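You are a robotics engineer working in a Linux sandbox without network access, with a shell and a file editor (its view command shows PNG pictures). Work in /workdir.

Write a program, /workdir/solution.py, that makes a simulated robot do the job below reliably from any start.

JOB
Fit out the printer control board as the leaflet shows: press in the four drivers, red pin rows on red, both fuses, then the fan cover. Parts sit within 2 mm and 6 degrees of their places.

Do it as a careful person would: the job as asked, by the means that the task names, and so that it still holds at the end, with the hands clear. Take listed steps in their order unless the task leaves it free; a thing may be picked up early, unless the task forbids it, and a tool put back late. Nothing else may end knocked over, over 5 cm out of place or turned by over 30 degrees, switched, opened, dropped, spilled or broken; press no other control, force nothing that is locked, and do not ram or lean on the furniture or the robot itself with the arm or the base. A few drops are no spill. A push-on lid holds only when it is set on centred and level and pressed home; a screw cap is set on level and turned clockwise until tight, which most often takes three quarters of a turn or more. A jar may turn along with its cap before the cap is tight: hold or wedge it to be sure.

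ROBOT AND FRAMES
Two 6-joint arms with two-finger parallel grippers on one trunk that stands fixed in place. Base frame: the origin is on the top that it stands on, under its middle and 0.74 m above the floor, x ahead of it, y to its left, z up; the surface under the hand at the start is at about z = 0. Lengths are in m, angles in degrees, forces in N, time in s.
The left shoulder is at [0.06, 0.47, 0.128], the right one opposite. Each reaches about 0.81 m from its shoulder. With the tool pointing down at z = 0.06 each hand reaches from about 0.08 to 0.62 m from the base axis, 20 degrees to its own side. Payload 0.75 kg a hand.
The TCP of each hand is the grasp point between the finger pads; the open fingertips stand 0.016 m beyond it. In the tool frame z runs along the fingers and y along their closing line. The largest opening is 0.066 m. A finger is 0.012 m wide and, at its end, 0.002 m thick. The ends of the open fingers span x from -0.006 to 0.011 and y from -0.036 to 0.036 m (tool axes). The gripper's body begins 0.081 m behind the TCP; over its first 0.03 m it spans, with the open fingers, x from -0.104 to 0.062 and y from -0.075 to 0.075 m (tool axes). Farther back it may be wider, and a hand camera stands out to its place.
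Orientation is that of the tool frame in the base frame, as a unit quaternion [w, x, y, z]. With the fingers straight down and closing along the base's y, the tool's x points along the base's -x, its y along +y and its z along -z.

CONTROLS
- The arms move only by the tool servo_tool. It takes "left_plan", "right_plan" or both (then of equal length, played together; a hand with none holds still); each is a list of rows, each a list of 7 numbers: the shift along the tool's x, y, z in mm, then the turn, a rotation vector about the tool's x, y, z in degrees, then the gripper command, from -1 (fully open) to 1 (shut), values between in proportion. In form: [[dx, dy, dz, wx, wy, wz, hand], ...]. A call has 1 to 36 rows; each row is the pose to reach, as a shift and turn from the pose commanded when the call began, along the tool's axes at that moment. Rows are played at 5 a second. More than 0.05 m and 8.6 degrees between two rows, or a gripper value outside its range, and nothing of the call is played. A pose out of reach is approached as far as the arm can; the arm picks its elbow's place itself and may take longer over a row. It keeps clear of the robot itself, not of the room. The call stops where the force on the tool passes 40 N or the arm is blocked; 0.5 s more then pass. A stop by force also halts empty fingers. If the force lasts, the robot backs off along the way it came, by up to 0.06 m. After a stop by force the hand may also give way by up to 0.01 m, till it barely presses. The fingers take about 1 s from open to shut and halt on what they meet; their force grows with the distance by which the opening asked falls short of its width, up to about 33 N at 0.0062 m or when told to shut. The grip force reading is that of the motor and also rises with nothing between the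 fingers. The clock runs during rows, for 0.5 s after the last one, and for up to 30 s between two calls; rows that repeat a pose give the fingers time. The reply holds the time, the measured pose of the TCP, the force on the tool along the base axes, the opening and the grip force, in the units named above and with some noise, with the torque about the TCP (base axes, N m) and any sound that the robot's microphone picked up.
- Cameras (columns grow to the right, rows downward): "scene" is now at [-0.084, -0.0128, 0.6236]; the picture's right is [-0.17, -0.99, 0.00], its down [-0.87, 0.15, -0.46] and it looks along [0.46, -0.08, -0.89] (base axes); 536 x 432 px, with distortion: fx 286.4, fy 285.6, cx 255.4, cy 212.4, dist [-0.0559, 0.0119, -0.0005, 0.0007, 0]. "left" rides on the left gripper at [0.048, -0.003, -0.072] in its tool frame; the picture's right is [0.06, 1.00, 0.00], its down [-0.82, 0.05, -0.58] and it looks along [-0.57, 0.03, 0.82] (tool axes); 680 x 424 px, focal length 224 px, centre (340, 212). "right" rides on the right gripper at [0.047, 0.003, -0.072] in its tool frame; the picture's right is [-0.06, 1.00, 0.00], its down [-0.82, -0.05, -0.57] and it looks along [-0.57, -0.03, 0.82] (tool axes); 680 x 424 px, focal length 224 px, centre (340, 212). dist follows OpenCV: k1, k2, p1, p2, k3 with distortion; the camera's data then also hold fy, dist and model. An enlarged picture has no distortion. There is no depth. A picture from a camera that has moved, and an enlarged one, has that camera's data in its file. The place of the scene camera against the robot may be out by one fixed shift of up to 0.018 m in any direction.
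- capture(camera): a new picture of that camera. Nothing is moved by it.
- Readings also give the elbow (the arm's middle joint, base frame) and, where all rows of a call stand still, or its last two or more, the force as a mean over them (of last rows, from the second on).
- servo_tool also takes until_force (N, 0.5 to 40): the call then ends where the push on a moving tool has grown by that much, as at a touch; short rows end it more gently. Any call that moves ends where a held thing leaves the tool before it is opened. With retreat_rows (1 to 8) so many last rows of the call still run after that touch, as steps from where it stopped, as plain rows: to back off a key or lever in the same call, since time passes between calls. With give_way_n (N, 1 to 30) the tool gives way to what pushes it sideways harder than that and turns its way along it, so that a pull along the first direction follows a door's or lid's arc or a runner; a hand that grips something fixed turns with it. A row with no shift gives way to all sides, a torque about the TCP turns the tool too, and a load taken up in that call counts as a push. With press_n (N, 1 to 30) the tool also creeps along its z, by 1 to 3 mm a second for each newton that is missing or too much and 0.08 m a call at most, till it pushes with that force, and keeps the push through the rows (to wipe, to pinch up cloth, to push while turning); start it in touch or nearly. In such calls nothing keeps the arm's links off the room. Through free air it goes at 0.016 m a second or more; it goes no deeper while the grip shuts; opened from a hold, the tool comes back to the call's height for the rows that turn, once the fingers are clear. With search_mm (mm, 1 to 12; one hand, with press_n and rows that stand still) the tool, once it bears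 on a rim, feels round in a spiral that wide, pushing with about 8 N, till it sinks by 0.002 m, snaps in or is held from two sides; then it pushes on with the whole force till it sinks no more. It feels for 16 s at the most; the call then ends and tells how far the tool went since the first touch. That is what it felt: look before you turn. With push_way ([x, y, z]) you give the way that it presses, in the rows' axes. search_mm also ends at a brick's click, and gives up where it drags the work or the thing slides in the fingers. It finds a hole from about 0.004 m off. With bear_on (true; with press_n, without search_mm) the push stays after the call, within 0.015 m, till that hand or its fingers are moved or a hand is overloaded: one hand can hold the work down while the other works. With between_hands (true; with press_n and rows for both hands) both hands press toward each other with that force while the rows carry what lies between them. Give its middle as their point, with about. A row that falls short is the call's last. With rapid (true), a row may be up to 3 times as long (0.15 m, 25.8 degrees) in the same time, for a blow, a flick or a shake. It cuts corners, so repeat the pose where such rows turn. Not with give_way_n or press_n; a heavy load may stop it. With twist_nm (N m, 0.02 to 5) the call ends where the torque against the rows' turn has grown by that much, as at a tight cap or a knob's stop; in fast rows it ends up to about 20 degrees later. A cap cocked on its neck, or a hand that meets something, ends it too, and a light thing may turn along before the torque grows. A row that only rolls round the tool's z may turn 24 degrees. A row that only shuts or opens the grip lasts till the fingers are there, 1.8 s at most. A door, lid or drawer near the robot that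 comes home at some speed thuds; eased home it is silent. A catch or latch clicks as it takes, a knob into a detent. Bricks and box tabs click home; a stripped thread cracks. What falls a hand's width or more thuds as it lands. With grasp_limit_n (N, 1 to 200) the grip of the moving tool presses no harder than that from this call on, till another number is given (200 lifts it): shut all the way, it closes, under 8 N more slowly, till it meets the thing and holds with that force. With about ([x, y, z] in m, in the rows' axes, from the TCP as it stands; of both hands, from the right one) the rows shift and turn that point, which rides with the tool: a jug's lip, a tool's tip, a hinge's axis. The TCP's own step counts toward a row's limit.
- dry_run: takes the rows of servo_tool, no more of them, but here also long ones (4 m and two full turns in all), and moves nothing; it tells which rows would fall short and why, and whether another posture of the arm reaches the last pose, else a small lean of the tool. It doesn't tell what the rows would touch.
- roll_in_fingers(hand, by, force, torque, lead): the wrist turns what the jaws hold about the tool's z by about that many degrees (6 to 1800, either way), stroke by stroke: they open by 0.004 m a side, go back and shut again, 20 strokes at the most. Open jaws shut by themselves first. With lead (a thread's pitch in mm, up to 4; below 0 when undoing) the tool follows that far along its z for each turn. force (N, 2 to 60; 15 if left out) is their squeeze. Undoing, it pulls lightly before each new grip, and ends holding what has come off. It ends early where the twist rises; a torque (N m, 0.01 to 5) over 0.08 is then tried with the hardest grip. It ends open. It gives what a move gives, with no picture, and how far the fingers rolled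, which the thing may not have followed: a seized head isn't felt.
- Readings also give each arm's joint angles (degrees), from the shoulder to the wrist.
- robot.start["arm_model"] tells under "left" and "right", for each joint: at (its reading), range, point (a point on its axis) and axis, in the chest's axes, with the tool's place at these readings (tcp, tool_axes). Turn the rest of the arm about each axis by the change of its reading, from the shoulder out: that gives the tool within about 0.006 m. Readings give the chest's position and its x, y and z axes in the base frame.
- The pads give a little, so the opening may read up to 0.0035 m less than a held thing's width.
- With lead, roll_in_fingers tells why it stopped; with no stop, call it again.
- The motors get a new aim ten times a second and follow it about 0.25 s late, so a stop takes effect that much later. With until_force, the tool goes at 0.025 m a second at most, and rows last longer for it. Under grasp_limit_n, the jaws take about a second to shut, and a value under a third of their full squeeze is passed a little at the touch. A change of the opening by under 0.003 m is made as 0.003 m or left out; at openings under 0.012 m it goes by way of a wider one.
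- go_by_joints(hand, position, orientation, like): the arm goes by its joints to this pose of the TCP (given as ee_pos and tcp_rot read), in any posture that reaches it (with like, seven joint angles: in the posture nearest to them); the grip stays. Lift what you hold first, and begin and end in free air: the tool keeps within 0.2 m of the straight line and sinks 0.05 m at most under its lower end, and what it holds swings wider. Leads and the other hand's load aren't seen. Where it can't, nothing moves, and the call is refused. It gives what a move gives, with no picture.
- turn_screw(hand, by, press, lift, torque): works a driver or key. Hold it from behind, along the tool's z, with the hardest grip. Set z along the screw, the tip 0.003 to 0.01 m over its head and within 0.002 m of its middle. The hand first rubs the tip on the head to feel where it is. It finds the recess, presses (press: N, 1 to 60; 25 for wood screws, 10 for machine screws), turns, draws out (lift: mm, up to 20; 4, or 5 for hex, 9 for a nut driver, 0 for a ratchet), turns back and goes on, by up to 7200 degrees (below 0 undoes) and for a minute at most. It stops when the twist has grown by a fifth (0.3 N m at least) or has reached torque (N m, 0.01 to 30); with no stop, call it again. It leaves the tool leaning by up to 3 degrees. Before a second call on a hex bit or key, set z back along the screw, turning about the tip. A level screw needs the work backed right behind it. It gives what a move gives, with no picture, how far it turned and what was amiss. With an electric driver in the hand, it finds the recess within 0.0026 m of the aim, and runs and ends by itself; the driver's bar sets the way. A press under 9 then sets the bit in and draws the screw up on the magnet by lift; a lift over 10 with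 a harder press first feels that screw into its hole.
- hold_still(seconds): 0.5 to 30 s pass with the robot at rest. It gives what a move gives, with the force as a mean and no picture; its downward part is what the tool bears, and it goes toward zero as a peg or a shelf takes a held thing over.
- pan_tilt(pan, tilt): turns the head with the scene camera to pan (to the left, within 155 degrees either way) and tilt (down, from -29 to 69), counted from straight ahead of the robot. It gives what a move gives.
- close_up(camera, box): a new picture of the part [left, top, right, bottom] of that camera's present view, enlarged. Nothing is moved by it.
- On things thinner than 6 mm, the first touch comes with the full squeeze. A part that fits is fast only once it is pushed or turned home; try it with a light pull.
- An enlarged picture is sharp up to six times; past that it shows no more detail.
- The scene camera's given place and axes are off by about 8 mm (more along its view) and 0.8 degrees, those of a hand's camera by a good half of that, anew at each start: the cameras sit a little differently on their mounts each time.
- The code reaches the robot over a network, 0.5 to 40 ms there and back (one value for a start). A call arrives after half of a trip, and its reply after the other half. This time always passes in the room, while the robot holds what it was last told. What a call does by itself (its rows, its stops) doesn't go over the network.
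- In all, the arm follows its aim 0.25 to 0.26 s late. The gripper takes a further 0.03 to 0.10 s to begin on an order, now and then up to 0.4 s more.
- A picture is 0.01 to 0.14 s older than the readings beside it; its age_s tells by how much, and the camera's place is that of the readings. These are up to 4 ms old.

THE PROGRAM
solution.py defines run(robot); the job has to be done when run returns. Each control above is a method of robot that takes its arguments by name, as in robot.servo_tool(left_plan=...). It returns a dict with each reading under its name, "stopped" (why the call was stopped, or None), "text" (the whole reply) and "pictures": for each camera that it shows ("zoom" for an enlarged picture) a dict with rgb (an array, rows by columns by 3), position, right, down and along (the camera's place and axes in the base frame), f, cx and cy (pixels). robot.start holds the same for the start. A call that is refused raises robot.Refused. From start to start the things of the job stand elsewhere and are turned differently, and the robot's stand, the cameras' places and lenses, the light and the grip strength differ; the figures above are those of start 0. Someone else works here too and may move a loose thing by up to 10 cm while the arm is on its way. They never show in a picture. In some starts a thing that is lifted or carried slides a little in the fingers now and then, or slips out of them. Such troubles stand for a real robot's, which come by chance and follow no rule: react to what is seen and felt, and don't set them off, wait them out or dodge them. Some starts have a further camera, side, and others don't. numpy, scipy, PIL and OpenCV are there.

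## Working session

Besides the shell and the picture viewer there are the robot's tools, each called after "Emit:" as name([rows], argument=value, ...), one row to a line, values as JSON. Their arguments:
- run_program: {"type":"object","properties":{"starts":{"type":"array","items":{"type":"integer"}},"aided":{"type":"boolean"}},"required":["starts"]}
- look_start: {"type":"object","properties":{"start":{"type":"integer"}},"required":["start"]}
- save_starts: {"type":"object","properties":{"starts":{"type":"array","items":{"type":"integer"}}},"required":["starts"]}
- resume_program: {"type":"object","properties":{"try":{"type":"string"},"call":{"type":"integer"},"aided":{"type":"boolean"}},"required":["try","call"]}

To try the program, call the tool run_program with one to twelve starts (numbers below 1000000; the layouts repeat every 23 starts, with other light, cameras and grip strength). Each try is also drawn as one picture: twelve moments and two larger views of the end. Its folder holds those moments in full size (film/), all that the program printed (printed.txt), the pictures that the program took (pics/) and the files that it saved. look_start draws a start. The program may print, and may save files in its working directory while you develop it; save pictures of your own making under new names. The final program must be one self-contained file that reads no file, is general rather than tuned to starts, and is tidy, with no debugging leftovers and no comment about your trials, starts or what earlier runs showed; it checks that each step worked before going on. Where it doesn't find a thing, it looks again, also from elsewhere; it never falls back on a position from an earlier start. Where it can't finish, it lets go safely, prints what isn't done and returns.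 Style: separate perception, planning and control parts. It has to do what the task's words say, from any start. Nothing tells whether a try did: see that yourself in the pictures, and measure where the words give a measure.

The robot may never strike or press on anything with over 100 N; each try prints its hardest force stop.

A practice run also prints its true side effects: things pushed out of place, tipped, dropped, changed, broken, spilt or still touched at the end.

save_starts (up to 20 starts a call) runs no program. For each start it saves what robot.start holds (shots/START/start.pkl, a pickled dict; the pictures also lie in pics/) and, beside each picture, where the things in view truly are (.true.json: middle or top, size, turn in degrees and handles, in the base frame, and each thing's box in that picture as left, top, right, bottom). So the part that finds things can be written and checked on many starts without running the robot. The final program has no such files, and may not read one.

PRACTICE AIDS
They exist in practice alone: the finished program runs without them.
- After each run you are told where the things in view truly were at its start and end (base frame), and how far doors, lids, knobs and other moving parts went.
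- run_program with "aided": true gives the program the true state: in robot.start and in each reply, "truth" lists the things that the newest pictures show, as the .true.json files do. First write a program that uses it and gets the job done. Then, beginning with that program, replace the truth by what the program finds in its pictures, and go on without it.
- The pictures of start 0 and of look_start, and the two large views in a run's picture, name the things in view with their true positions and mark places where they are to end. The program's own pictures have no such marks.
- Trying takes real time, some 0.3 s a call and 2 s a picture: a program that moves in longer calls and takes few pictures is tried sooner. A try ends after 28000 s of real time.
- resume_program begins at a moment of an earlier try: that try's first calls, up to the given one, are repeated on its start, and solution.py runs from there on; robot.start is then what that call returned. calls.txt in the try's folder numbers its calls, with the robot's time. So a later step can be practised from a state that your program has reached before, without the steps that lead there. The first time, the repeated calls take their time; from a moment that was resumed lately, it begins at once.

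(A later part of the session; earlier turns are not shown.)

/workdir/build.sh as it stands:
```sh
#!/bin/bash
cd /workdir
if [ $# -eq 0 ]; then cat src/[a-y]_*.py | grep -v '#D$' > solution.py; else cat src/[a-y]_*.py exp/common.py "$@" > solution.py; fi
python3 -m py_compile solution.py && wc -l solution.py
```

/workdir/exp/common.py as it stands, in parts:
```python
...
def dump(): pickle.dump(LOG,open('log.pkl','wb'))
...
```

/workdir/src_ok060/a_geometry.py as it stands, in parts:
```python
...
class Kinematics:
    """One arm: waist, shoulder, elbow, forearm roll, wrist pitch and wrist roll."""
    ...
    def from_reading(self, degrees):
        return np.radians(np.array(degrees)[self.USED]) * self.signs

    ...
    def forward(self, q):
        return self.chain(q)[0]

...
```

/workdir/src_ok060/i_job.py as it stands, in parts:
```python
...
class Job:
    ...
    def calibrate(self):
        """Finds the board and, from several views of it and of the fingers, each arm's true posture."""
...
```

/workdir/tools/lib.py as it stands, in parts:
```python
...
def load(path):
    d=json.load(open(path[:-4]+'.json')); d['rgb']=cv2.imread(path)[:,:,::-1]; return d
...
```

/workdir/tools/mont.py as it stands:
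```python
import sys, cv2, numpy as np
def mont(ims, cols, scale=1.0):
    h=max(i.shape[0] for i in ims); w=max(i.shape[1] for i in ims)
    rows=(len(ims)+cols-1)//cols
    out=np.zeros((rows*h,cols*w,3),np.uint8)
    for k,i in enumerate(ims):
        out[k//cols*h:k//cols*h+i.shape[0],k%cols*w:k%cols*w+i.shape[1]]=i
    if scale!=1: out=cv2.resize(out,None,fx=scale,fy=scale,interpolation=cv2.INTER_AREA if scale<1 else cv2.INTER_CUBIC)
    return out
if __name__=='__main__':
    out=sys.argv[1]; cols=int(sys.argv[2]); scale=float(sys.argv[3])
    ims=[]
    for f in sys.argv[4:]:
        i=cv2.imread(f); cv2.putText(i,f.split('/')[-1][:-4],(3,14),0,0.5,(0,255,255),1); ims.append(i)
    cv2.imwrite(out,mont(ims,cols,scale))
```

```bash
cd /workdir && cat src/h_control.py; cat dev/skew3.py
```

```text
# ======================================================================================
# Control: moves of a soft arm with friction in its joints
# ======================================================================================

def quaternion(frame):
    return np.roll(Rotation.from_matrix(frame[:3, :3]).as_quat(), 1).tolist()


class Arm:
    """One arm and its gripper. Poses are true ones: the joint readings with their calibrated offsets."""

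    STIFFNESS = np.array([43.0, 265.0, 227.0, 14.0, 37.0, 10.0])      # N m per radian
    JITTER = np.radians([0.06, 0.10, 0.15, 0.09, 0.15, 0.13])         # scatter of a joint after a move
    SHOULDER = np.array([0, 1, 0, 0, 0, 0])
    WIDEST = 66 * MM

    def __init__(self, robot, side):
        self.robot, self.side = robot, side
        self.outward = 1 if side == "left" else -1
        self.kinematics = Kinematics(robot.start["arm_model"][side], np.array(robot.start["chest position"]))
        self.offsets = np.zeros(6)
        self.bias = np.zeros((2, 6))
        self.elbow_room = 0.075       # how far outward of the shoulder the upper arm may lean
        self.command = -1.0
        self.aim = None
        self.stops = []               # tool poses at which it was stopped
        self.misses = []              # tool poses of the grasps that have failed in this step
        self.snaps = 0                # how often a part was heard to snap home
        self.take(robot.start)

    def take(self, reply):
        """Keeps the readings of a reply."""
        self.reply = reply
        self.snaps += "snap" in (reply.get("heard") or "")
        w, x, y, z = reply[self.side + "_tcp_rot"]
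        self.read_tool = pose(Rotation.from_quat([x, y, z, w]).as_matrix(), reply[self.side + "_ee_pos"])
        self.q = self.kinematics.refine(self.kinematics.from_reading(reply[self.side + "_joint angles"]),
                                        self.read_tool)
        self.opening = reply[self.side + "_opening"]
        self.force = np.array(reply[self.side + "_wrist_force"])

    @property
    def tool(self):
        return self.kinematics.forward(self.q + self.offsets)

    def overhang(self, q):
        """How much farther outward than is safe the top of the upper arm leans."""
        return self.outward * self.kinematics.upper * np.sin(q[..., 1]) * np.sin(q[..., 0]) - self.elbow_room

    def reach(self, tools):
        """Joint angles for tool poses and the room (radians) left to the joints' limits and to the wall."""
        q, room = self.kinematics.solve(tools)
        return q - self.offsets, np.minimum(room, 0.1 - 6 * self.overhang(q))

    def joints_for(self, tool):
        q, room = self.kinematics.solve(tool)
        if room < -0.04:
            raise Interrupted("a pose is out of reach")
        return q - self.offsets

    def lag(self, q, directions):
        """How far each joint comes to rest from its aim after moving in a direction (0: at ease, mid-band)."""
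        tool, points, axes = self.kinematics.chain(q)
        load = sum(np.sum(np.cross(point - points, -weight * Z) * axes, 1) * (np.arange(6) < joints)
                   for point, weight, joints in ((points[2], 8.6, 2), (points[3], 8.2, 3), (tool[:3, 3], 4.2, 6)))
        middle = np.array([0.02, 0.15, 0.32, -0.02, 0.05, 0.0]) + load * [0, 0.16, 0, 0.5, 0.2, 0]
        half = np.array([0.17, 0.77, 0.50, 0.21, 0.32, 0.16]) + np.abs(load) * [0, 0.06, 0, 0, 0, 0]
        learnt = np.where(directions > 0, self.bias[0], np.where(directions < 0, self.bias[1], self.bias.mean(0)))
        return np.radians(middle - directions * half) + learnt

    def learn(self, target, directions):
        """Slowly adapts the friction model to joints that came to rest near a target."""
        miss = np.clip(self.q - target, -0.004, 0.004)
        self.bias = np.clip(self.bias + 0.08 * miss * [directions > 0, directions < 0], -0.012, 0.012)

    def synchronise(self):
        """Makes the commanded pose known again. The hand has to be in free air."""
        aim = self.q - self.lag(self.q, np.zeros(6))
        tool = self.kinematics.forward(aim)
        self.take(self.robot.go_by_joints(hand=self.side, position=tool[:3, 3].tolist(), orientation=quaternion(tool),
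                                          like=self.kinematics.to_reading(aim)))
        self.aim = aim

    def servo(self, rows):
        """Plays rows. Returns why they were not followed, or None."""
        self.take(self.robot.servo_tool(**{self.side + "_plan": rows}))
        return self.reply["stopped"] or ("out of reach" if "out of reach" in self.reply["text"] else None)

    def play(self, aims):
        """Sends joint aims as rows, with rows put in between where they lie too far apart."""
        if self.aim is None:
            self.synchronise()
        dense = [self.aim]
        for aim in aims:
            speeds = [self.kinematics.jacobian(q) @ (aim - dense[-1]) for q in np.linspace(dense[-1], aim, 5)]
            distance, angle = np.linalg.norm(np.reshape(speeds, (5, 2, 3)), axis=2).max(0)
            count = int(max(distance / 0.04, angle / 0.13, np.abs(aim - dense[-1]).max() / 0.16)) + 1
            dense += list(np.linspace(dense[-1], aim, count + 1)[1:])
        for first in range(1, len(dense), 36):
            origin = inverse(self.kinematics.forward(self.aim))
            steps = [origin @ self.kinematics.forward(aim) for aim in dense[first:first + 36]]
            stopped = self.servo([[*(step[:3, 3] / MM).tolist(), *np.degrees(rotvec(step)).tolist(), self.command]
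                                  for step in steps])
            self.aim = dense[first + len(steps) - 1]
            if stopped:
                self.stops.append(self.tool)
                self.recover()
                raise Interrupted(f"the {self.side} arm stopped: {stopped}")

    def recover(self):
        """After a stop, rises clear of what was touched."""
        up = self.read_tool[2, :3]
        for _ in range(3):
            height = self.read_tool[2, 3]
            self.servo([[*(up * rise).tolist(), 0, 0, 0, self.command] for rise in (10, 20, 35, 50)])
            if self.read_tool[2, 3] > height + 15 * MM:
                break
        self.aim = None
        self.synchronise()

    def follow(self, targets):
        """Goes through joint targets, with each joint's aim led by its friction."""
        aims, resting, directions = [], self.q, np.zeros(6)
        for target in targets:
            driven = np.abs(target - resting) > 0.7 * self.JITTER
            directions = np.where(driven, np.sign(target - resting), directions)
            if not aims:
                aims.append(resting - self.lag(resting, 0.8 * directions))
            resting = np.where(driven, target, resting)
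            aims.append(resting - self.lag(resting, directions))
        self.play(aims + aims[-1:])
        self.learn(resting, directions)

    def line(self, goal, step=8 * MM):
        start = self.tool
        distance, angle = gap(start, goal)
        count = int(max(distance / step, angle / 5)) + 1
        self.follow([self.joints_for(blend(start, goal, (i + 1) / count)) for i in range(count)])

    def swung(self, q, point, height):
        """These joint angles with the shoulder turned so that a point of the tool is at a height."""
        for _ in range(2):
            spot = apply(self.kinematics.forward(q + self.offsets), point)
            q = q + self.SHOULDER * (spot[2] - height) / np.linalg.norm((spot - self.kinematics.shoulder)[:2])
        return q

    def nudge(self, target, extra=0.0):
        """Drives only the joints whose target differs from their angle; the rest are left at ease."""
        directions = np.sign(target - self.q)
        self.play([target - self.lag(target, directions) + directions * extra])

    def hover(self, goal, point, rise, step=8 * MM):
        """Goes straight to where a swing of the shoulder alone lowers a point of the tool by rise to the goal."""
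        q = self.swung(self.joints_for(goal), point, apply(goal, point)[2] + rise)
        self.line(self.kinematics.forward(q + self.offsets), step)

    def line_up(self, goal, point, tolerance, turn_tolerance=0.6, tries=7):
        """From a hover, nudges as few joints as will do until that swing would meet the goal. Returns the miss.

        Every move scatters a little, while a joint that is left at ease stays where it is.
        """
        wanted = apply(goal, point)
        weights = 1 / np.array([tolerance] * 3 + [math.radians(turn_tolerance)] * 3)
        extra = -0.6 * self.JITTER
        for remaining in range(tries, -1, -1):
            tool, points, axes = self.kinematics.chain(self.swung(self.q, point, wanted[2]) + self.offsets)
            spot = apply(tool, point)
            miss = weights * np.concatenate([wanted - spot, rotvec(goal @ inverse(tool))])
            if max(np.linalg.norm(miss[:3]), np.abs(miss[3:]).max()) < 1 or not remaining:
                return float(np.linalg.norm(wanted - spot))
            jacobian = weights[:, None] * np.vstack([np.cross(axes, spot - points).T, axes.T])
            scatter = np.sum((jacobian * self.JITTER) ** 2, axis=0) * (1 - self.SHOULDER)
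            choices = []
            for chosen in list(itertools.product((0, 1), repeat=5))[1:]:
                used = np.insert(chosen, 1, 1)
                change = np.linalg.lstsq(jacobian * used, miss, rcond=1e-6)[0] * used
                choices.append((np.sum((jacobian @ change - miss) ** 2) + 0.4 * scatter @ used, change))
            before = self.q
            target = before + min(choices, key=lambda choice: choice[0])[1] * (1 - self.SHOULDER)
            if apply(self.kinematics.forward(target + self.offsets), point)[2] < wanted[2] + 0.5 * MM:
                target = self.swung(target, point, wanted[2] + 2 * MM)
            self.nudge(target, extra)
            stuck = np.abs(self.q - before) < 0.4 * np.abs(target - before)
            extra = np.where(stuck, extra + 0.5 * self.JITTER, -0.6 * self.JITTER)

    def height(self, point):
        return apply(self.tool, point)[2]

    def feel_down(self, point, height, step=2 * MM, patience=1.0):
        """Sinks a point, with the shoulder alone, till it is at a height or is held up by more than friction."""
        q, level = self.q, self.height(point)
        radius = np.linalg.norm((apply(self.tool, point) - self.kinematics.shoulder)[:2])
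        slack, margin = 0.005 * radius, patience * max(0.0055 * radius, 2.2 * MM)
        while height + 0.4 * MM < (before := self.height(point)) < level + slack + margin:
            level -= np.clip(before - height, 1 * MM, max(step, 0.004 * radius))
            target = self.swung(q, point, level)
            self.play([target - self.lag(target, self.SHOULDER)])
            if before - self.height(point) > 0.7 * step:
                slack = max(self.height(point) - level, 0.002 * radius)

    def relax(self):
        """Puts each joint's aim where the joint neither creeps nor is easily jogged."""
        self.play([self.q - self.lag(self.q, np.zeros(6))])

    def grip(self, opening):
        """Opens the fingers to a width; 0 shuts them with the full squeeze."""
        self.relax()
        self.command = float(np.clip(1 - 2 * opening / self.WIDEST, -1, 1))
        self.play([self.aim, self.aim])

    def lean(self, q, point, force, rows=1):
        """Aims so that, resting at q, a point of the tool bears down with a force."""
        tool, points, axes = self.kinematics.chain(q + self.offsets)
        torques = np.cross(axes, apply(tool, point) - points) @ (-force * Z)
        aim = q + torques / self.STIFFNESS - self.lag(q, np.clip(torques / self.STIFFNESS / 0.004, -1, 1))
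        self.play(list(np.linspace(self.aim, aim, rows + 1)[1:]))
exec(open('/workdir/tools/lib.py').read())
for d in sorted(glob.glob('/workdir/runs/06[0-9]*')+glob.glob('/workdir/runs/059*')):
    run=os.path.basename(d); M=pickle.load(open(d+'/moves.pkl','rb')); out={'left':[],'right':[]}
    for e in logs(run):
        m=[m for m in M if abs(m[0]-e['t'])<1e-6]
        if m and e['t']>130:
            T=e['camera']@inverse(e['mount']); out[m[0][1]].append((T[:3,:3],(T[:3,3]-m[0][7])*1000))
    s=run[-3:]
    for side,v in out.items():
        if len(v)<8: continue
        A=np.vstack([np.hstack([np.eye(3),-R]) for R,_ in v]); y=np.concatenate([x for _,x in v])
        x=np.linalg.lstsq(A,y,rcond=1e-3)[0]; s+=f" | {side} n{len(v)} b {x[:3]} rms {y.std():.2f}->{(A@x-y).std():.2f}"
    print(s)
```

```bash
cd /workdir && cat exp/common.py exp/full.py | head -80; python3 dev/skew3.py; ls shots | tr '\n' ' '; ls runs/060_start215 2>/dev/null || ls runs | tail -12
```

```text
import pickle, time
np.set_printoptions(precision=2,suppress=True,linewidth=200)
down=pointing_down
def draw(shape,place,pic,im=None,col=(0,255,0),hidden=None):
    if im is None: im=np.clip(pic.rgb[:,:,::-1]*170,0,255).astype(np.uint8).copy()
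    e=visible_edges(shape,place,pic,hidden)
    if len(e.index):
        _,px,n=edge_lines(shape,place,pic,e.index)
        for p,nn in zip(px,n):
            t=np.array([nn[1],-nn[0]])*2
            cv2.line(im,tuple(((p-t)*16).astype(int)),tuple(((p+t)*16).astype(int)),col,1,cv2.LINE_AA,4)
    return im
def label(im,text):
    cv2.putText(im,text,(3,18),0,0.55,(0,255,255),2); return im
def show_relief(scene,name):
    h=scene.relief().heights[200:850,250:1150][::-1,::-1]
    im=cv2.applyColorMap(np.clip(h*4000,0,255).astype(np.uint8),cv2.COLORMAP_TURBO); im[h==0]=0
    for t in scene.loose:
        u=1149-(t.middle[1]+0.75)*1000; v=849-(t.middle[0]+0.25)*1000
        cv2.putText(im,t.model.name[:2]+t.model.name.split()[1][0].upper(),(int(u)+12,int(v)),0,0.5,(255,255,255),1)
    cv2.imwrite(name,im)
def tell(t): return f"{t.model.name[:2]}{t.model.name.split()[1][0].upper()}({t.middle[0]*1000:.0f},{t.middle[1]*1000:.0f},{t.middle[2]*1000:.1f};{math.degrees(math.atan2(t.place[1,0],t.place[0,0])):.0f},{angle_between(t.place[:3,2],Z):.0f})"
def tellm(m):
    if m is None: return 'no plan'
    g=m.grasp(); tl=lambda T: round(math.copysign(angle_between(T[:3,2],-Z),-T[2,0]))
    return f"{m.arm.side} grip{m.thing.model.grips.index(m.grasps.grip)} tilt {tl(m.thing.place@g)}->{tl(m.end@g)} to {'SEAT' if m.seating else tell(Thing(m.thing.model,m.end))} cost {m.cost:.2f}"
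LOG=[]
def _hook(name):
    real=globals()[name]
    def wrapped(view,*a,**k):
        shots=[]; enl=view.enlarge
        def keep(*x): shots.append(enl(*x)); return shots[-1]
        view.enlarge=keep
        try: r=real(view,*a,**k)
        finally: del view.enlarge
        p=shots[0]; plain=lambda v: v.name if isinstance(v,Model) else [plain(x) for x in v] if isinstance(v,list) else v
        LOG.append(dict(name=name,t=view.eye.arm.reply['t'],args=[plain(x) for x in a],kw=k,camera=view.camera,mount=view.eye.mount,opening=view.eye.arm.opening,white=view.eye.white,
            jpg=cv2.imencode('.png',np.round(p.rgb*view.eye.white).astype(np.uint8))[1],f=p.f,centre=p.centre,held=[(([m.name for _,m,_ in STEPS if m.shape is s]+['board'])[0],T) for s,T in view.screens[1:]],
            result=(r.model.name,r.place) if isinstance(r,Thing) else (view.camera@r.place if isinstance(r,Fit) else r)))
        return r
    globals()[name]=wrapped
def hooks():
    for n in ('identify','track','sight_board','sight_in_seat'): _hook(n)
def dump(): pickle.dump(LOG,open('log.pkl','wb'))
def note(*a): print(*[round(x,3) if isinstance(x,float) else x for x in a],file=open('notes.txt','a'))
def snap(j,arm,name,at=None,border=0.02):
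    v=j.eyes[arm].look(); p=v.enlarge(at if at is not None else apply(v.tool,TIP),border)
    cv2.imwrite(name+'.png',label(np.clip(p.rgb[:,:,::-1]*170,0,255).astype(np.uint8).copy(),name))
def save_scene(j,name='scene.pkl'):
    sc=j.scene
    pickle.dump(dict(board=sc.board,pillars=sc.pillars,clutter=sc.clutter.astype(np.float16),loose=[(t.model.name,t.place) for t in sc.loose],seated=[(t.model.name,t.place) for t in sc.seated],
        t=j.working.reply['t'],arms=[(a.side,a.offsets,a.elbow_room) for a in j.arms],start={k:v for k,v in j.robot.start.items() if k!='pictures'}),open(name,'wb'))
def keep(view,shape,place,pic,name,guess=None):
    t=view.eye.arm.reply['t']; p=pic
    if guess is not None:
        LOG.append(dict(name='take',t=t,args=[[m.name for _,m,_ in STEPS if m.shape is shape][0],guess],kw={},camera=view.camera,mount=view.eye.mount,opening=view.eye.arm.opening,white=view.eye.white,
            jpg=cv2.imencode('.png',np.round(p.rgb*view.eye.white).astype(np.uint8))[1],f=p.f,centre=p.centre,held=[(([m.name for _,m,_ in STEPS if m.shape is s]+['board'])[0],T) for s,T in view.screens[1:]],result=view.camera@place))
    cv2.imwrite(f'{name}{t:04.0f}.jpg',label(draw(shape,place,pic,hidden=view.hidden),f'{name} {t:.0f}'))
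_run=run
MOVES=[]
_servo=Arm.servo
def _logged(self,rows):
    r=_servo(self,rows); MOVES.append((self.reply['t'],self.side,len(rows),self.q.copy(),None if self.aim is None else self.aim.copy(),self.force.copy(),self.opening,self.tool[:3,3].copy(),self.reply.get('heard'),r)); return r
Arm.servo=_logged
def run(robot):
    hooks()
    try: _run(robot)
    finally: dump(); pickle.dump(MOVES,open('moves.pkl','wb'))
206 | left n8 b [0.68 0.49 1.25] rms 0.56->0.13 | right n34 b [ 0.2  -0.16  0.45] rms 0.38->0.16
208 | left n9 b [ 0.32 -0.96  1.47] rms 0.64->0.15 | right n44 b [-0.1  -0.03  0.64] rms 0.36->0.17
209 | left n27 b [ 0.94 -0.69  1.22] rms 0.71->0.15 | right n105 b [0.05 0.22 0.07] rms 0.99->0.96
210 | right n38 b [-0.09 -0.31  0.54] rms 0.29->0.14
211 | left n32 b [-0.92 -0.22  1.2 ] rms 0.63->0.16 | right n30 b [ 0.15 -0.03  0.61] rms 0.46->0.39
212 | left n43 b [0.46 0.94 1.33] rms 0.69->0.20 | right n33 b [ 0.12 -0.12  0.52] rms 0.35->0.17
213 | left n17 b [-0.6  -0.57  1.03] rms 0.64->0.13 | right n33 b [-0.09  0.28  0.31] rms 0.21->0.15
214 | left n20 b [-0.99 -0.65  1.25] rms 0.96->0.16 | right n28 b [-0.14  0.17  0.49] rms 0.28->0.16
215 | right n38 b [-0.13 -0.08  0.85] rms 0.32->0.13
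216 | right n40 b [ 0.31 -0.08  0.56] rms 0.56->0.17
217 | left n8 b [1.05 0.21 1.46] rms 0.61->0.14 | right n33 b [-0.01 -0.25  0.77] rms 0.35->0.15
218 | left n43 b [-1.16  0.34  1.43] rms 0.81->0.16 | right n22 b [0.05 0.2  0.59] rms 0.25->0.15
219 | left n17 b [0.05 0.97 1.87] rms 0.72->0.16 | right n45 b [0.21 0.03 0.51] rms 0.30->0.14
220 | left n17 b [ 0.79 -0.08  0.97] rms 0.60->0.16 | right n28 b [-0.03 -0.2   0.63] rms 0.29->0.13
221 | left n38 b [0.68 0.77 1.15] rms 0.61->0.17 | right n21 b [ 0.19 -0.16  0.58] rms 0.33->0.15
222 | left n21 b [-1.41 -0.37  1.38] rms 0.82->0.17 | right n26 b [-0.16  0.25  0.82] rms 0.36->0.15
236 | left n15 b [-0.92  0.61  1.4 ] rms 0.95->0.15 | right n35 b [0.15 0.29 0.54] rms 0.26->0.14
0 1 10 11 12 13 14 15 16 17 18 19 2 20 21 22 3 4 5 6 7 8 9 calls.txt
film
film.png
log.pkl
moves.pkl
notes.txt
pics
printed.txt
seat0236.jpg
seat0240.jpg
seat0256.jpg
seat0275.jpg
seat0348.jpg
seat0352.jpg
seat0368.jpg
seat0386.jpg
seat0461.jpg
seat0468.jpg
seat0485.jpg
seat0506.jpg
seat0584.jpg
seat0587.jpg
seat0609.jpg
seat0627.jpg
seat0691.jpg
seat0696.jpg
seat0702.jpg
seat0715.jpg
seat0734.jpg
seat0760.jpg
seat0764.jpg
seat0770.jpg
seat0783.jpg
seat0801.jpg
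seat0889.jpg
seat0893.jpg
seat0917.jpg
seat0938.jpg
solution.py
take0173.jpg
take0227.jpg
take0295.jpg
take0339.jpg
take0409.jpg
take0452.jpg
take0529.jpg
take0575.jpg
take0642.jpg
take0681.jpg
take0750.jpg
take0822.jpg
take0875.jpg
```

```bash
cd /workdir && cat src/i_job.py
```

```text
# ======================================================================================
# Control: the job
# ======================================================================================

ACTIONS, TROUBLES = 40, 6      # how many actions a step may take, and how many may go wrong, before it is given up


class Job:
    def __init__(self, robot):
        self.robot = robot  #D
        self.faults = (Interrupted, robot.Refused, ValueError, cv2.error)      # the last two: a fit that breaks down
        self.arms = [Arm(robot, side) for side in ("right", "left")]
        self.eyes = {arm: Eye(robot, arm) for arm in self.arms}
        self.calibration = Calibration(list(self.eyes.values()))
        self.scene = None
        self.working = None       # the arm that is over the table
        self.carrying = None      # the move whose thing is in the fingers
        self.upset = True         # whether the table has to be looked over anew
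        self.searches = 0         # how often a part that was needed has not been found
        self.last_site = 0 * Z    # where a part was last worked on

    # ---- getting about -----------------------------------------------------------------

    def park(self, arm):
        self.travel(arm, pointing_down([0.27, arm.outward * 0.42, 0.2]), switch=False)

    def travel(self, arm, goal, carried=None, switch=True):
        """Takes a hand through free air to a pose, once the other arm is out of the way."""
        if switch and self.working is not arm:
            if self.working:
                self.park(self.working)
            self.working, arm.aim = arm, None      # a stop of either arm resets what both are commanded
        way = plan_way(arm, self.scene.relief(), goal, carried) if self.scene else [arm.joints_for(goal)]
        if way is None:
            raise Interrupted("no free way")
        arm.follow(way)
        if gap(arm.tool, goal)[0] > 11 * MM:
            note('TRAVEL OFF', gap(arm.tool, goal), goal[:3, 3])  #D
            arm.synchronise()
            arm.follow(way[-1:])

    def view_from(self, arm, tool):
        """A view from a tool pose, or None if the arm cannot get there."""
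        if arm.reach(tool)[1] < 0.07 or crowding(arm, tool) > 0:
            return None
        around = np.array([shifted(tool, step * 15 * MM) for step in (0 * Z, X, -X, Y, -Y)])
        if self.scene and np.min(clearances(self.scene.relief(), around, arm.WIDEST)) < 20 * MM:
            return None
        try:
            self.travel(arm, tool)
        except Interrupted as trouble:
            print(f"Leaving out a view: {trouble}")
            return None
        return self.eyes[arm].look()

    # ---- finding things ----------------------------------------------------------------

    def calibrate(self):
        """Finds the board and, from several views of it and of the fingers, each arm's true posture."""
        for arm in self.arms:
            self.park(arm)
        for arm, eye in self.eyes.items():
            side, calibration = arm.outward, self.calibration
            for x, y, yaw in ((0.29, 0.03, 90), (0.29, 0.14, 90), (0.3, 0.08, 0), (0.2, 0.08, 30), (0.38, 0.08, 150)):
                view = self.view_from(arm, pointing_down([x, side * y, 0.2], -side * yaw))
                fit = view and (search_board(view) if calibration.board is None
                                else sight_board(view, calibration.board, 45 * MM))
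                if fit:
                    calibration.add(eye, view.q, BOARD, fit)
                    break
            else:
                raise Interrupted("the board was not found")
            sightings = 0
            for x, y, yaw in ((0.16, 0.2, 60), (0.2, 0.28, 60), (0.24, 0.2, 90), (0.2, 0.14, 120), (0.34, 0.2, 45)):
                view = self.view_from(arm, pointing_down([x, side * y, 0.12], -side * yaw, -20))
                shape, fit = sight_fingers(view) if view else (None, None)
                if fit and fit.quality > 0.5:
                    calibration.add(eye, None, shape, fit)
                    sightings += 1 if fit.quality > 0.7 else 0.5
                if sightings >= 1.5:
                    break
            for yaw, tilt in ((90, 35), (135, 0), (180, -35), (180, 20), (45, 10), (0, 30), (-45, -30), (-90, -40)):
                view = self.view_from(arm, eye.aimed_at(calibration.board[:3, 3], 0.22, -side * yaw, tilt))
                fit = view and sight_board(view, calibration.board, 25 * MM)
                if fit:
                    calibration.add(eye, view.q, BOARD, fit)
        self.scene = Scene(self.calibration.board, robot_blocks([arm.kinematics.shoulder for arm in self.arms]))

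    def survey(self):
        """Looks over the table for the loose parts and for whatever else stands there."""
        scene, views = self.scene, []
        scene.loose, scene.doubtful = [], []
        for arm in sorted(self.arms, key=lambda arm: arm is not self.working):
            rows = (-0.02, 0.12, 0.26) if arm.outward > 0 else (-0.14, -0.27, -0.4)
            outlooks = ([(0.29, y, -arm.outward * 90, -10) for y in rows]
                        + [(0.4, rows[1], 0, -10), (0.3, rows[1], 0, -25), (0.17, rows[0], 0, -25)])
            for x, y, yaw, tilt in outlooks:
                view = self.view_from(arm, pointing_down([x, y, 0.19], yaw, tilt))
                if view:
                    scene.take_in(view)
                    view.picture.forget()
                    views.append(view)
        scene.clutter = Relief.carve(views, scene.blocks())
        for arm in self.arms:
            arm.elbow_room = max(scene.bench_edge(arm.outward) - abs(arm.kinematics.shoulder[1]) - 0.025, 0.075)
        if scene.missing():
            for large in (True, False):
                self.search(large)
            scene.clutter = Relief.carve(views, scene.blocks())

    def views_of(self, spot, distance, count):
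        """Views of a spot from different sides, by the nearer arm first; each survey begins on another side."""
        sides = np.roll([(90, -15), (0, -20), (180, -20), (-90, -30), (45, 20)], -self.searches, axis=0)
        arms = sorted(self.arms, key=lambda arm: np.linalg.norm(arm.kinematics.shoulder - spot))
        views = (self.view_from(arm, self.eyes[arm].aimed_at(spot, distance + farther, -arm.outward * yaw, tilt))
                 for farther in (0, 0.07) for arm in arms for yaw, tilt in sides)
        return itertools.islice(filter(None, views), count)

    def search(self, large):
        """Looks closely at the board and at all that the survey left in doubt, till no part of a size is missing."""
        scene = self.scene
        sites = [[spot] for spot in scene.doubts(large)]
        sites.insert(0 if scene.over_board(self.last_site, 30 * MM) else 2, scene.board_spots(large))
        for spots in sites:
            middle = np.mean(spots, axis=0)
            views = self.views_of(middle, 0.24 if large else 0.15 if len(spots) == 1 else 0.18, 2)
            while any(model.large == large for model in scene.missing()) and (view := next(views, None)):
                note('doubt', middle * 1000)  #D
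                if middle[2] > 0:
                    scene.examine_seats(view, large)
                nearest = sorted(spots, key=lambda spot: np.linalg.norm(spot - self.last_site))
                if any([scene.examine(view, spot, large, any_pose=True) for spot in nearest]):
                    break

    def find_again(self, view, thing, seat=None):
        """Updates the pose of a loose thing, which may stand in a seat, from a view."""
        self.last_site, view, model = thing.middle, self.scene.screened(view), thing.model
        place = track(view, model, thing.place, 14 * MM) if seat is None else sight_in_seat(view, model, seat)
        if place is None:
            raise Interrupted(f"the {model.name} is not where it was")
        thing.place = settled(model, place, view.camera)

    def true_seat(self, view, seat):
        """A seat as a view of the board shows it, which evens out what the calibration left over."""
        board = self.scene.board
        for thing in self.scene.seated:
            view = view.past(thing.model.shape, thing.place)
        pictures = [view.enlarge(apply(board, BOARD.corners)), view.enlarge(seat[:3, 3], 25 * MM)]
        fit = view.fit(BOARD, board, pictures, (3, 2, 1.5, 1, 0.6, 0.5), belief(1.0, 0.4))
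        support, _ = edge_support(BOARD, fit.place, pictures[0], view.hidden)
        seen = view.camera @ fit.place @ inverse(board) @ seat
        note('board', round(support, 2), fit.count, (seen[:3, 3] - seat[:3, 3]) * 1000, np.degrees(rotvec(seen @ inverse(seat))))  #D
        keep(view, BOARD, fit.place, pictures[1], 'seat')  #D
        return seen if support > 0.45 and fit.count > 60 else seat

    # ---- handling ----------------------------------------------------------------------

    def approach(self, move):
        """From above the grasp, finds the thing anew. Returns whether it lay about where it was thought to."""
        arm, thing, before, was_in = move.arm, move.thing, move.thing.place, self.scene.in_own_seat(move.thing)
        self.travel(arm, shifted(thing.place @ move.grasp(), Z * RISE))
        self.find_again(self.eyes[arm].look(), thing)
        distance, angle = gap(before, thing.place)
        note('again', distance * 1000, angle)  #D
        return distance < 10 * MM and angle < 8 and self.scene.in_own_seat(thing) == was_in

    def reach_round(self, move):
        """Lowers the open fingers round the thing and sees how it lies there. Returns whether it can be pinched."""
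        arm, thing, grasp = move.arm, move.thing, move.grasp()
        goal = thing.place @ grasp
        corner = min(finger_points(0, (16,)), key=lambda point: goal[2, :3] @ point) * [1, 0, 1]
        arm.hover(goal, corner, 6 * MM)
        arm.line_up(goal, corner, 0.6 * MM, 1.5, 4)
        level = apply(goal, corner)[2]
        flat = np.ptp(thing.corners[:, 2]) < 11 * MM and level < thing.corners[:, 2].min() + 1.5 * MM
        arm.feel_down(corner, level - 3 * MM * flat, 2 * MM, 1.3)
        view = self.scene.screened(self.eyes[arm].look())
        picture = view.enlarge(thing.corners, 7 * MM)
        place = close_fit(view, picture, thing.model, thing.place)
        if place is not None:
            thing.place = place
        elif move.seating and not thing.model.large:
            note('PICK UNSEEN')  #D
            return False
        move.imprint = Imprint(view, picture, thing)
        planned, reached = (move.grasps.covered(tool[:3, 3], tool[:3, :3])
                            for tool in (grasp, inverse(thing.place) @ arm.tool))
        note('cover', planned, reached, (apply(arm.tool, corner) - apply(goal, corner)) * 1000, arm.reply['t'])  #D
        if reached < (0.6 if move.seating else 0.35) * planned: note('PICK STALLED', planned, reached)  #D
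        return reached >= (0.6 if move.seating else 0.35) * planned

    def pick(self, move):
        """Takes the thing and lifts it. Returns whether the fingers got it by the faces that they were meant to."""
        arm, thing, axis, before = move.arm, move.thing, move.grasps.grip.axis, move.thing.place
        arm.grip(move.grasps.opening)
        in_reach = self.reach_round(move)
        if not in_reach and 2.5 * MM < gap(before, thing.place)[0] < 12 * MM:      # the fingers have shoved it aside
            note('PICK FOLLOW')  #D
            in_reach = self.reach_round(move)
        if in_reach:
            arm.grip(0)
        if not (in_reach and -5 * MM < arm.opening - move.grasps.width < 1.7 * MM):
            if arm.command > 0.9: note('PICK WIDTH', arm.opening)  #D
            self.back_off(arm, move.grasps.opening)
            return False
        held = inverse(arm.tool) @ thing.place
        middle = apply(held, move.grasps.face.mean(0))
        move.held = pose(align(held[:3, axis] * np.sign(held[1, axis]), Y), middle * [1, 0, 1]) @ shifted(held, -middle)
        self.scene.loose.remove(thing)
        self.carrying, move.taken, thing.snapped = move, move.held, False
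        arm.line(shifted(arm.tool, Z * RISE))
        return True

    @staticmethod
    def back_off(arm, opening):
        """Opens the fingers so far and lifts them clear."""
        arm.grip(opening)
        arm.line(shifted(arm.tool, Z * RISE), 5 * MM)
        arm.grip(arm.WIDEST)

    def check_hold(self, move):
        """Makes sure that the thing is in the fingers and sees whether it has slid. Returns the view."""
        arm, model = move.arm, move.thing.model
        if not move.holding:
            raise Interrupted(f"the {model.name} is not in the fingers")
        view = self.eyes[arm].look()
        now, agreement = move.imprint.locate(self.scene.screened(view), move.held)
        note('held', arm.opening, agreement, (apply(now, model.shape.middle) - apply(move.held, model.shape.middle)) * 1000, np.degrees(rotvec(now @ inverse(move.held))))  #D
        if agreement > 0.45:
            move.held = now
        elif move.seating:
            raise Interrupted(f"the {model.name} is not seen in the fingers")
        return view.past(model.shape, view.tool @ move.held)

    def bring(self, move, place):
        """Carries the held thing to above a pose."""
        self.last_site = place[:3, 3]
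        self.travel(move.arm, shifted(place @ inverse(move.held), Z * RISE),
                    apply(move.held, move.thing.model.shape.corners))

    def let_go(self, move):
        move.thing.place = move.arm.tool @ move.held
        self.scene.loose.append(move.thing)
        self.carrying = None
        self.back_off(move.arm, move.grasps.opening)

    def set_down(self, move, place):
        """Lowers the held thing, from above a pose, till it rests, and lets go."""
        arm, point = move.arm, apply(move.held, move.thing.model.shape.middle)
        goal = place @ inverse(move.held)
        arm.hover(goal, point, 7 * MM)
        arm.feel_down(point, apply(goal, point)[2] + 3 * MM, patience=2.5)
        arm.feel_down(point, apply(goal, point)[2] - 4 * MM)
        note('down', (apply(arm.tool, point) - apply(goal, point)) * 1000)  #D
        self.let_go(move)
        thing = move.thing
        if thing.corners[:, 2].min() < 3 * MM:
            thing.place = thing.model.resting(thing.model.nearest_rest(thing.place), 0, thing.middle * [1, 1, 0])

    def aim_at_seat(self, move, offset):
        """Lines the held thing up just over its seat. Returns the seat as seen, or None if the arm does not get there.

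        The offset runs along the camera's view, where it is least sure, and across it.
        """
        arm, model = move.arm, move.thing.model
        for tolerance in (0.8 * MM, 0.3 * MM):
            seat = self.true_seat(self.check_hold(move), move.end)
            if min(clearances(self.scene.relief(), seat @ inverse(move.held), move.grasps.opening)) < -3 * MM:
                raise Interrupted(f"the {model.name} has slid too far in the fingers")
            entry = seat @ pose(None, Z * (model.lead_in - 1 * MM)) @ inverse(move.held)
            entry = shifted(entry, offset[0] * np.cross(entry[:3, 1], Z) + offset[1] * entry[:3, 1])
            if arm.height(move.foot) > seat[2, 3] + 8 * MM:
                arm.hover(entry, move.foot, 4.5 * MM, 5 * MM)
            miss = arm.line_up(entry, move.foot, tolerance)
        note('miss', offset * 1000, miss * 1000)  #D
        return seat if miss < 1.2 * MM else None

    def feel_in(self, move, seat):
        """Lowers the held thing into its seat, as far as it goes with a light push. Returns whether it is in."""
        arm, model, snaps = move.arm, move.thing.model, move.arm.snaps
        arm.feel_down(move.foot, seat[2, 3] - model.lead_in + model.catch - 1 * MM, 1.5 * MM, 1.2)
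        rep = lambda: apply(inverse(seat) @ arm.tool, move.foot) * 1000 + Z * model.lead_in * 1000  #D
        steps = [rep()]  #D
        forces, enough = ((3, 5), 5.2 * MM) if model.slender else ((3, 5, 7), model.catch)
        for force in forces:
            beside, above = move.standing(seat)
            if beside < 3.5 * MM and above > enough:
                arm.lean(arm.q, move.foot, force)
                steps.append(rep())  #D
        note('insert', np.zeros(3), *steps, arm.reply.get('heard'))  #D
        beside, above = move.standing(seat)
        if arm.snaps > snaps:
            return True
        if model.slender:
            return above < 5.8 * MM and self.push_home(move)
        return beside < 3.5 * MM and above < 4.7 * MM

    def push_home(self, move):
        """Pushes a slender thing home while it is held, as it would tip if let go half in. Returns whether it went."""
        arm, snaps = move.arm, move.arm.snaps
        seat = self.true_seat(self.check_hold(move), move.end)
        beside, above = move.standing(seat)
        note('after', apply(inverse(seat) @ arm.tool, move.foot) * 1000 + Z * 6.5, np.degrees(rotvec(inverse(seat) @ arm.tool @ move.held)))  #D
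        if beside > 2.8 * MM or not 1 * MM < above < 5.7 * MM or angle_between((arm.tool @ move.held)[:3, 2], Z) > 7:
            return False
        q, start = arm.joints_for(shifted(arm.tool, -2 * MM * Z)), apply(arm.tool, move.foot)
        for force in range(5, 16, 2):
            arm.lean(q, move.foot, force)
            moved = apply(arm.tool, move.foot) - start
            note('HOME', force, arm.snaps > snaps, moved * 1000, arm.force, arm.reply['t'])  #D
            skidding = np.linalg.norm(moved[:2]) > np.clip(-1.5 * moved[2], 2.5 * MM, 4.5 * MM)
            if arm.snaps > snaps or skidding or above + moved[2] < -2 * MM:
                break
        return arm.snaps > snaps

    def insert(self, move):
        """Tries the held thing at its seat and just beside it, and lets go once it is in."""
        arm, thing = move.arm, move.thing
        for offset in np.array([(0, 0), (0, 0), (1.2, 0), (-1.2, 0), (0, 1), (0, -1)]) * MM:
            seat, snaps = self.aim_at_seat(move, offset), arm.snaps
            if seat is not None and self.feel_in(move, seat):
                thing.snapped = arm.snaps > snaps
                self.let_go(move)
                thing.place = shifted(move.end, Z * (0 if thing.snapped else 2 * MM))
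                return
            snap(self, arm, f'in{arm.reply["t"]:.0f}')  #D
            held_up = arm.height(move.foot) - move.end[2, 3]
            arm.relax()
            arm.line(shifted(arm.tool, Z * 30 * MM), 5 * MM)
            if seat is None:
                arm.synchronise()
            elif held_up > 10 * MM:
                raise Interrupted(f"something is in the way of the {thing.model.name}")
        raise Interrupted(f"the {thing.model.name} does not go in")

    def inspect(self, arm, thing, seat):
        """Looks at a thing from over its seat. Returns the seat as seen, or None if the thing does not stand in it."""
        view = self.eyes[arm].look()
        self.find_again(view, thing, seat)
        seen = self.true_seat(view.past(thing.model.shape, thing.place), seat)
        P = inverse(seen) @ thing.place  #D
        note('stands', P[:3, 3] * 1000, np.degrees(rotvec(P)))  #D
        thing.place = seat @ inverse(seen) @ thing.place
        return seen if stands_in(thing, seat) else None

    def go_over(self, thing, seat, height, yaw, opening):
        """Takes a hand over a part in its seat and inspects it.

        Returns the arm and the pose with its fingertips at a height over the seat; or no pose if the part is not in.
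        """
        arm, goal = plan_press(self.arms, self.scene.relief([thing]), seat, height, yaw, opening)
        arm.misses.append(goal)
        self.travel(arm, shifted(goal, Z * RISE))
        seen = self.inspect(arm, thing, seat)
        arm.misses.pop()
        return arm, None if seen is None else shifted(goal, seen[:3, 3] - seat[:3, 3])

    @staticmethod
    def come_down(arm, goal, opening, beyond=0.0):
        """Lowers the fingertips to a goal, or by so much beyond it, unless they are held up sooner."""
        arm.grip(opening)
        arm.hover(goal, TIP, 6 * MM)
        arm.line_up(goal, TIP, 0.7 * MM, 2.0, 3)
        arm.feel_down(TIP, apply(goal, TIP)[2] - beyond)

    @staticmethod
    def bear_down(arm, thing, hardest):
        """Pushes ever harder till the thing has snapped home and had a firm push. Returns how low the tips got."""
        q, snaps, lowest = arm.q, arm.snaps, arm.height(TIP)
        steps = [apply(arm.tool, TIP)]  #D
        for force in range(7, hardest + 1, 3):
            had_snapped, overloaded = thing.snapped, False
            try:
                arm.lean(q, TIP, force)
            except Interrupted:
                overloaded = True
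            steps.append(apply(arm.tool, TIP))  #D
            thing.snapped, lowest = had_snapped or arm.snaps > snaps, min(lowest, arm.height(TIP))
            if overloaded: note('PRESS STOP', force)  #D
            if overloaded:
                return lowest
            if had_snapped and force > 15 or np.linalg.norm(arm.force) > hardest + 6:
                break
        note('press', steps[0] * 1000, (np.array(steps)[1:, 2] - steps[0][2]) * 1000, force, thing.snapped, arm.opening, (steps[-1] - steps[0]) * 1000)  #D
        arm.lean(q, TIP, 0, 3)
        return lowest

    def push_in(self, thing, seat):
        """Pushes in a slender thing that stands in its seat, holding it by its flat faces so that it cannot tip."""
        opening = 24 * MM
        arm, goal = self.go_over(thing, seat, 7 * MM, 90, opening)
        if goal is not None:
            self.come_down(arm, goal, opening)
            arm.grip(0)
            if arm.opening > 1.5 * MM:
                self.bear_down(arm, thing, 22)
            self.back_off(arm, opening)

    def press(self, thing, seat):
        """Presses on a thing that stands in its seat. Returns whether it is home."""
        arm, goal = self.go_over(thing, seat, thing.model.shape.corners[:, 2].max() + 2 * MM, 0, 0.0)
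        if goal is None or thing.would_tip:
            return False
        self.come_down(arm, goal, 0.0, 5 * MM)
        left = self.bear_down(arm, thing, 28) - apply(goal, TIP)[2] + 2 * MM
        note('left', left * 1000)  #D
        arm.line(shifted(arm.tool, Z * RISE))
        arm.grip(arm.WIDEST)
        return self.inspect(arm, thing, seat) is not None and -3 * MM < left < 2.5 * MM

    def put_back(self):
        """Sets down what is still held, where it came from or else on a free spot, and opens the hands."""
        move = self.carrying
        if move and move.holding:
            place = move.landing(plan_set_aside(move, self.scene.relief()) if move.turned_back else move.thing.place)
            move.turned_back = True
            self.bring(move, place)
            self.set_down(move, place)
        self.carrying = None
        for arm in self.arms:
            arm.grip(arm.WIDEST)

    def recover(self):
        """Gets back to empty hands and a known table."""
        self.put_back()
        if self.scene is None:
            self.calibrate()
        self.survey()
        self.upset = False
        note('survey', [m.name for m in self.scene.missing()], ' '.join(tell(t) for t in self.scene.loose))  #D

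    # ---- the steps ---------------------------------------------------------------------

    def shift(self, move):
        """Carries out a move, unless the thing turns out to lie otherwise than planned for.

        Its grasp counts as a miss until it has proved good, so that another one is tried after a failure.
        """
        note(tell(move.thing), tellm(move))  #D
        misses, grasp = move.arm.misses, move.grasp()
        misses.append(move.thing.place @ grasp)
        if not self.approach(move):
            misses.pop()
            return
        if not self.pick(move):
            return
        if not move.thing.model.large:
            self.scene.distrust(move.thing.middle)
        self.check_hold(move)
        if move.seating:
            self.bring(move, move.end)
            misses.append(move.end @ grasp)
            self.insert(move)
        else:
            self.bring(move, move.landing(move.end))
            self.check_hold(move)
            self.set_down(move, move.landing(move.end))
            misses.pop()

    def advance(self, model, seat):
        """Takes the next action toward seating a part."""
        scene = self.scene
        if not scene.of(model):
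            self.searches += 1
            raise Interrupted(f"the {model.name} was not found")
        for thing in scene.of(model):
            if stands_in(thing, seat):
                if thing.would_tip or model.slender and not thing.snapped:
                    self.push_in(thing, seat)
                if stands_in(thing, seat) and self.press(thing, seat):
                    scene.loose.remove(thing)
                    scene.seated.append(Thing(model, seat, snapped=True))
                    for arm in self.arms:
                        arm.misses.clear()
                    note('DONE', model.name, self.working.reply['t'])  #D
                return
        move = plan_step(scene, self.arms, model, seat)
        if move is None:
            raise Interrupted(f"the {model.name} cannot be reached")
        self.shift(move)

    def open_steps(self):
        return self.scene.open_steps() if self.scene else STEPS

    def work(self):
        """Works through the steps in their order, till all are done or one has gone wrong too often."""
        fewest, actions, troubles = len(STEPS), 0, 0
        while self.open_steps() and actions < ACTIONS and troubles <= TROUBLES:
            actions += 1
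            try:
                if self.upset or actions % 10 == 0:
                    self.recover()
                self.advance(*self.open_steps()[0][1:])
            except self.faults as trouble:
                print(f"Looking again: {trouble}")
                note('TROUBLE', self.working.reply['t'], trouble); self.scene and save_scene(self, f"scene{self.working.reply['t']:04.0f}.pkl")  #D
                self.upset, troubles = True, troubles + 1
            if len(self.open_steps()) < fewest:
                fewest, actions, troubles = len(self.open_steps()), 0, 0

    def withdraw(self):
        """Leaves both hands empty and clear of the work."""
        for action in (self.put_back, *(functools.partial(self.park, arm) for arm in self.arms)):
            for _ in range(3):
                try:
                    action()
                    break
                except self.faults as trouble:
                    print(f"While withdrawing: {trouble}")


def run(robot):
    job = Job(robot)
    job.work()
    job.withdraw()
    left = [label for label, _, _ in job.open_steps()]
    print("Not done: " + ", ".join(left) if left else "All parts are pressed home.")
```

Emit:
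save_starts(starts=[211,214,218,219,221,222])

```text
shots/211: start.pkl, pics/000_scene.true.json, pics/000_right.true.json, pics/000_left.true.json
shots/214: start.pkl, pics/000_scene.true.json, pics/000_right.true.json, pics/000_left.true.json, pics/000_side.true.json
shots/218: start.pkl, pics/000_scene.true.json, pics/000_right.true.json, pics/000_left.true.json, pics/000_side.true.json
shots/219: start.pkl, pics/000_scene.true.json, pics/000_right.true.json, pics/000_left.true.json
shots/221: start.pkl, pics/000_scene.true.json, pics/000_right.true.json, pics/000_left.true.json
shots/222: start.pkl, pics/000_scene.true.json, pics/000_right.true.json, pics/000_left.true.json
```

```bash
cd /workdir && cat tools/lib.py | head -20; cat > dev/skew4.py <<'EOF'
exec(open('/workdir/tools/lib.py').read())
import sys
for n in sys.argv[1:]:
    S=pickle.load(open(f'/workdir/shots/{n}/start.pkl','rb'))
    s=n
    for side in ('left','right'):
        m=S['arm_model'][side]; chest=np.array(S['chest position'])
        K=Kinematics(m,chest)
        fk=K.forward(K.from_reading(S[side+'_joint angles']))
        s+=f" | {side} tcp-ee {(np.array(m['tcp'])+chest-S[side+'_ee_pos'])*1000} fk-ee {(fk[:3,3]-S[side+'_ee_pos'])*1000} sh {K.shoulder*1000}"
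    print(s)
print(S['arm_model']['left']['tcp'],S['pictures']['left']['position'],S['left_ee_pos'],S['left_tcp_rot'],S['chest position'])
EOF
python3 dev/skew4.py 0 1 2 3 211 214 218 219 221 222
```

```text
import os,sys,glob,pickle
sys.path.insert(0,'/workdir/tools')
from mont import mont
for _f in sorted(glob.glob('/workdir/src/[a-y]_*.py')): exec(compile(open(_f).read(),_f,'exec'),globals())
exec(open('/workdir/exp/common.py').read(),globals())
import json
def load(path):
    d=json.load(open(path[:-4]+'.json')); d['rgb']=cv2.imread(path)[:,:,::-1]; return d
MODELS={m.name:m for _,m,_ in STEPS}
class FakeView(View):
    def __init__(s,e):
        s.e=e; s.picture=Picture(dict(rgb=cv2.imdecode(e['jpg'],1),f=e['f'],cx=e['centre'][0]+.5,cy=e['centre'][1]+.5),e['white'])
        s.eye=type('E',(),dict(mount=e['mount'])); s.screens=[(Shape(finger_blocks(e['opening'],0.5),20),np.eye(4))]
        for shp,T in e['held']: s.screens.append((([m.shape for m in MODELS.values() if m.name==shp or m.shape.blocks.shape==shp]+[BOARD])[0],T))
    camera=property(lambda s:s.e['camera']); tool=property(lambda s:s.e['camera']@inverse(s.e['mount']))
    def enlarge(s,*a): return s.picture
def redo(e):
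    un=lambda v: MODELS[v] if isinstance(v,str) else [un(x) for x in v] if isinstance(v,list) else v
    v=FakeView(e); return v,globals()[e['name']](v,*[un(a) for a in e['args']],**e['kw'])
def logs(run): return pickle.load(open(sorted(glob.glob(f'/workdir/runs/{run}*/log.pkl'),key=len)[0],'rb'))
0 | left tcp-ee [-0.2  0.  -0. ] fk-ee [-0.09  0.21  0.36] sh [ 59.8 470.1 128.1] | right tcp-ee [-0.2  0.2  0.3] fk-ee [-0.29  0.2   0.3 ] sh [  59.8 -469.9  128.1]
1 | left tcp-ee [ 0.2 -0.2  0.4] fk-ee [ 0.01 -0.18 -0.07] sh [ 60.1 469.8 128.2] | right tcp-ee [0.1 0.  0.3] fk-ee [ 0.24 -0.03  0.44] sh [  60.1 -470.2  128.2]
2 | left tcp-ee [ 0.  -0.1 -0.1] fk-ee [ 0.02 -0.28  0.17] sh [ 60.  469.9 128. ] | right tcp-ee [-0.1 -0.2  0.1] fk-ee [-0.2   0.11  0.11] sh [  60.  -470.1  128. ]
3 | left tcp-ee [ 0.1 -0.2  0. ] fk-ee [-0.37 -0.31  0.18] sh [ 60.  469.9 127.9] | right tcp-ee [0.1 0.  0.1] fk-ee [-0.2   0.46  0.42] sh [  60.  -470.1  127.9]
211 | left tcp-ee [ 0.   0.2 -0.2] fk-ee [-0.25  0.11 -0.03] sh [ 60.  470.2 127.9] | right tcp-ee [-0.2  0.   0. ] fk-ee [-0.44  0.31  0.04] sh [  60.  -469.8  127.9]
214 | left tcp-ee [-0.1  0.   0.3] fk-ee [-0.15  0.17  0.72] sh [ 60.  470.1 128.2] | right tcp-ee [-0.1 -0.2  0. ] fk-ee [ 0.09 -0.31 -0.36] sh [  60.  -469.9  128.2]
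218 | left tcp-ee [0.  0.2 0. ] fk-ee [0.02 0.13 0.47] sh [ 59.9 470.  128. ] | right tcp-ee [-0.2  0.1 -0.2] fk-ee [-0.1   0.19  0.31] sh [  59.9 -470.   128. ]
219 | left tcp-ee [-0.1  0.  -0.1] fk-ee [-0.11 -0.07 -0.09] sh [ 60.  470.  127.9] | right tcp-ee [0. 0. 0.] fk-ee [ 0.07  0.01 -0.04] sh [  60.  -470.   127.9]
221 | left tcp-ee [-0.1 -0.4  0.1] fk-ee [-0.38 -0.6   0.35] sh [ 59.9 469.9 128. ] | right tcp-ee [-0.3 -0.2  0.2] fk-ee [-0.48 -0.11  0.39] sh [  59.9 -470.1  128. ]
222 | left tcp-ee [-0.  -0.1  0.3] fk-ee [ 0.05 -0.    0.42] sh [ 60.1 470.  128.1] | right tcp-ee [0.1 0.  0. ] fk-ee [ 0.09  0.08 -0.16] sh [  60.1 -470.   128.1]
[0.3243, 0.1429, 0.088] [0.28 0.14 0.29] [0.3244, 0.143, 0.2158] [-0.004, 0.001, 1.0, 0.004] [0.0001, -0.0, 0.1281]
```

```bash
cd /workdir && cat > exp/skew.py <<'EOF'
def run(robot):
    rec=[]
    real=robot.capture
    class R:
        def __getattr__(s,k): return getattr(robot,k)
        def capture(s,camera):
            r=real(camera=camera); p=r['pictures'][camera]
            rec.append((camera,{k:v for k,v in r.items() if k!='pictures'},{k:v for k,v in p.items() if k!='rgb'})); return r
    j=Job(R()); j.calibrate()
    print([k for k in rec[0][1]]); print(rec[0][2])
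    pickle.dump((rec,{k:v for k,v in robot.start.items() if k!='pictures'},{c:{k:v for k,v in p.items() if k!='rgb'} for c,p in robot.start['pictures'].items()}),open('rec.pkl','wb'))
EOF
./build.sh exp/skew.py
```

```text
2362 solution.py
```

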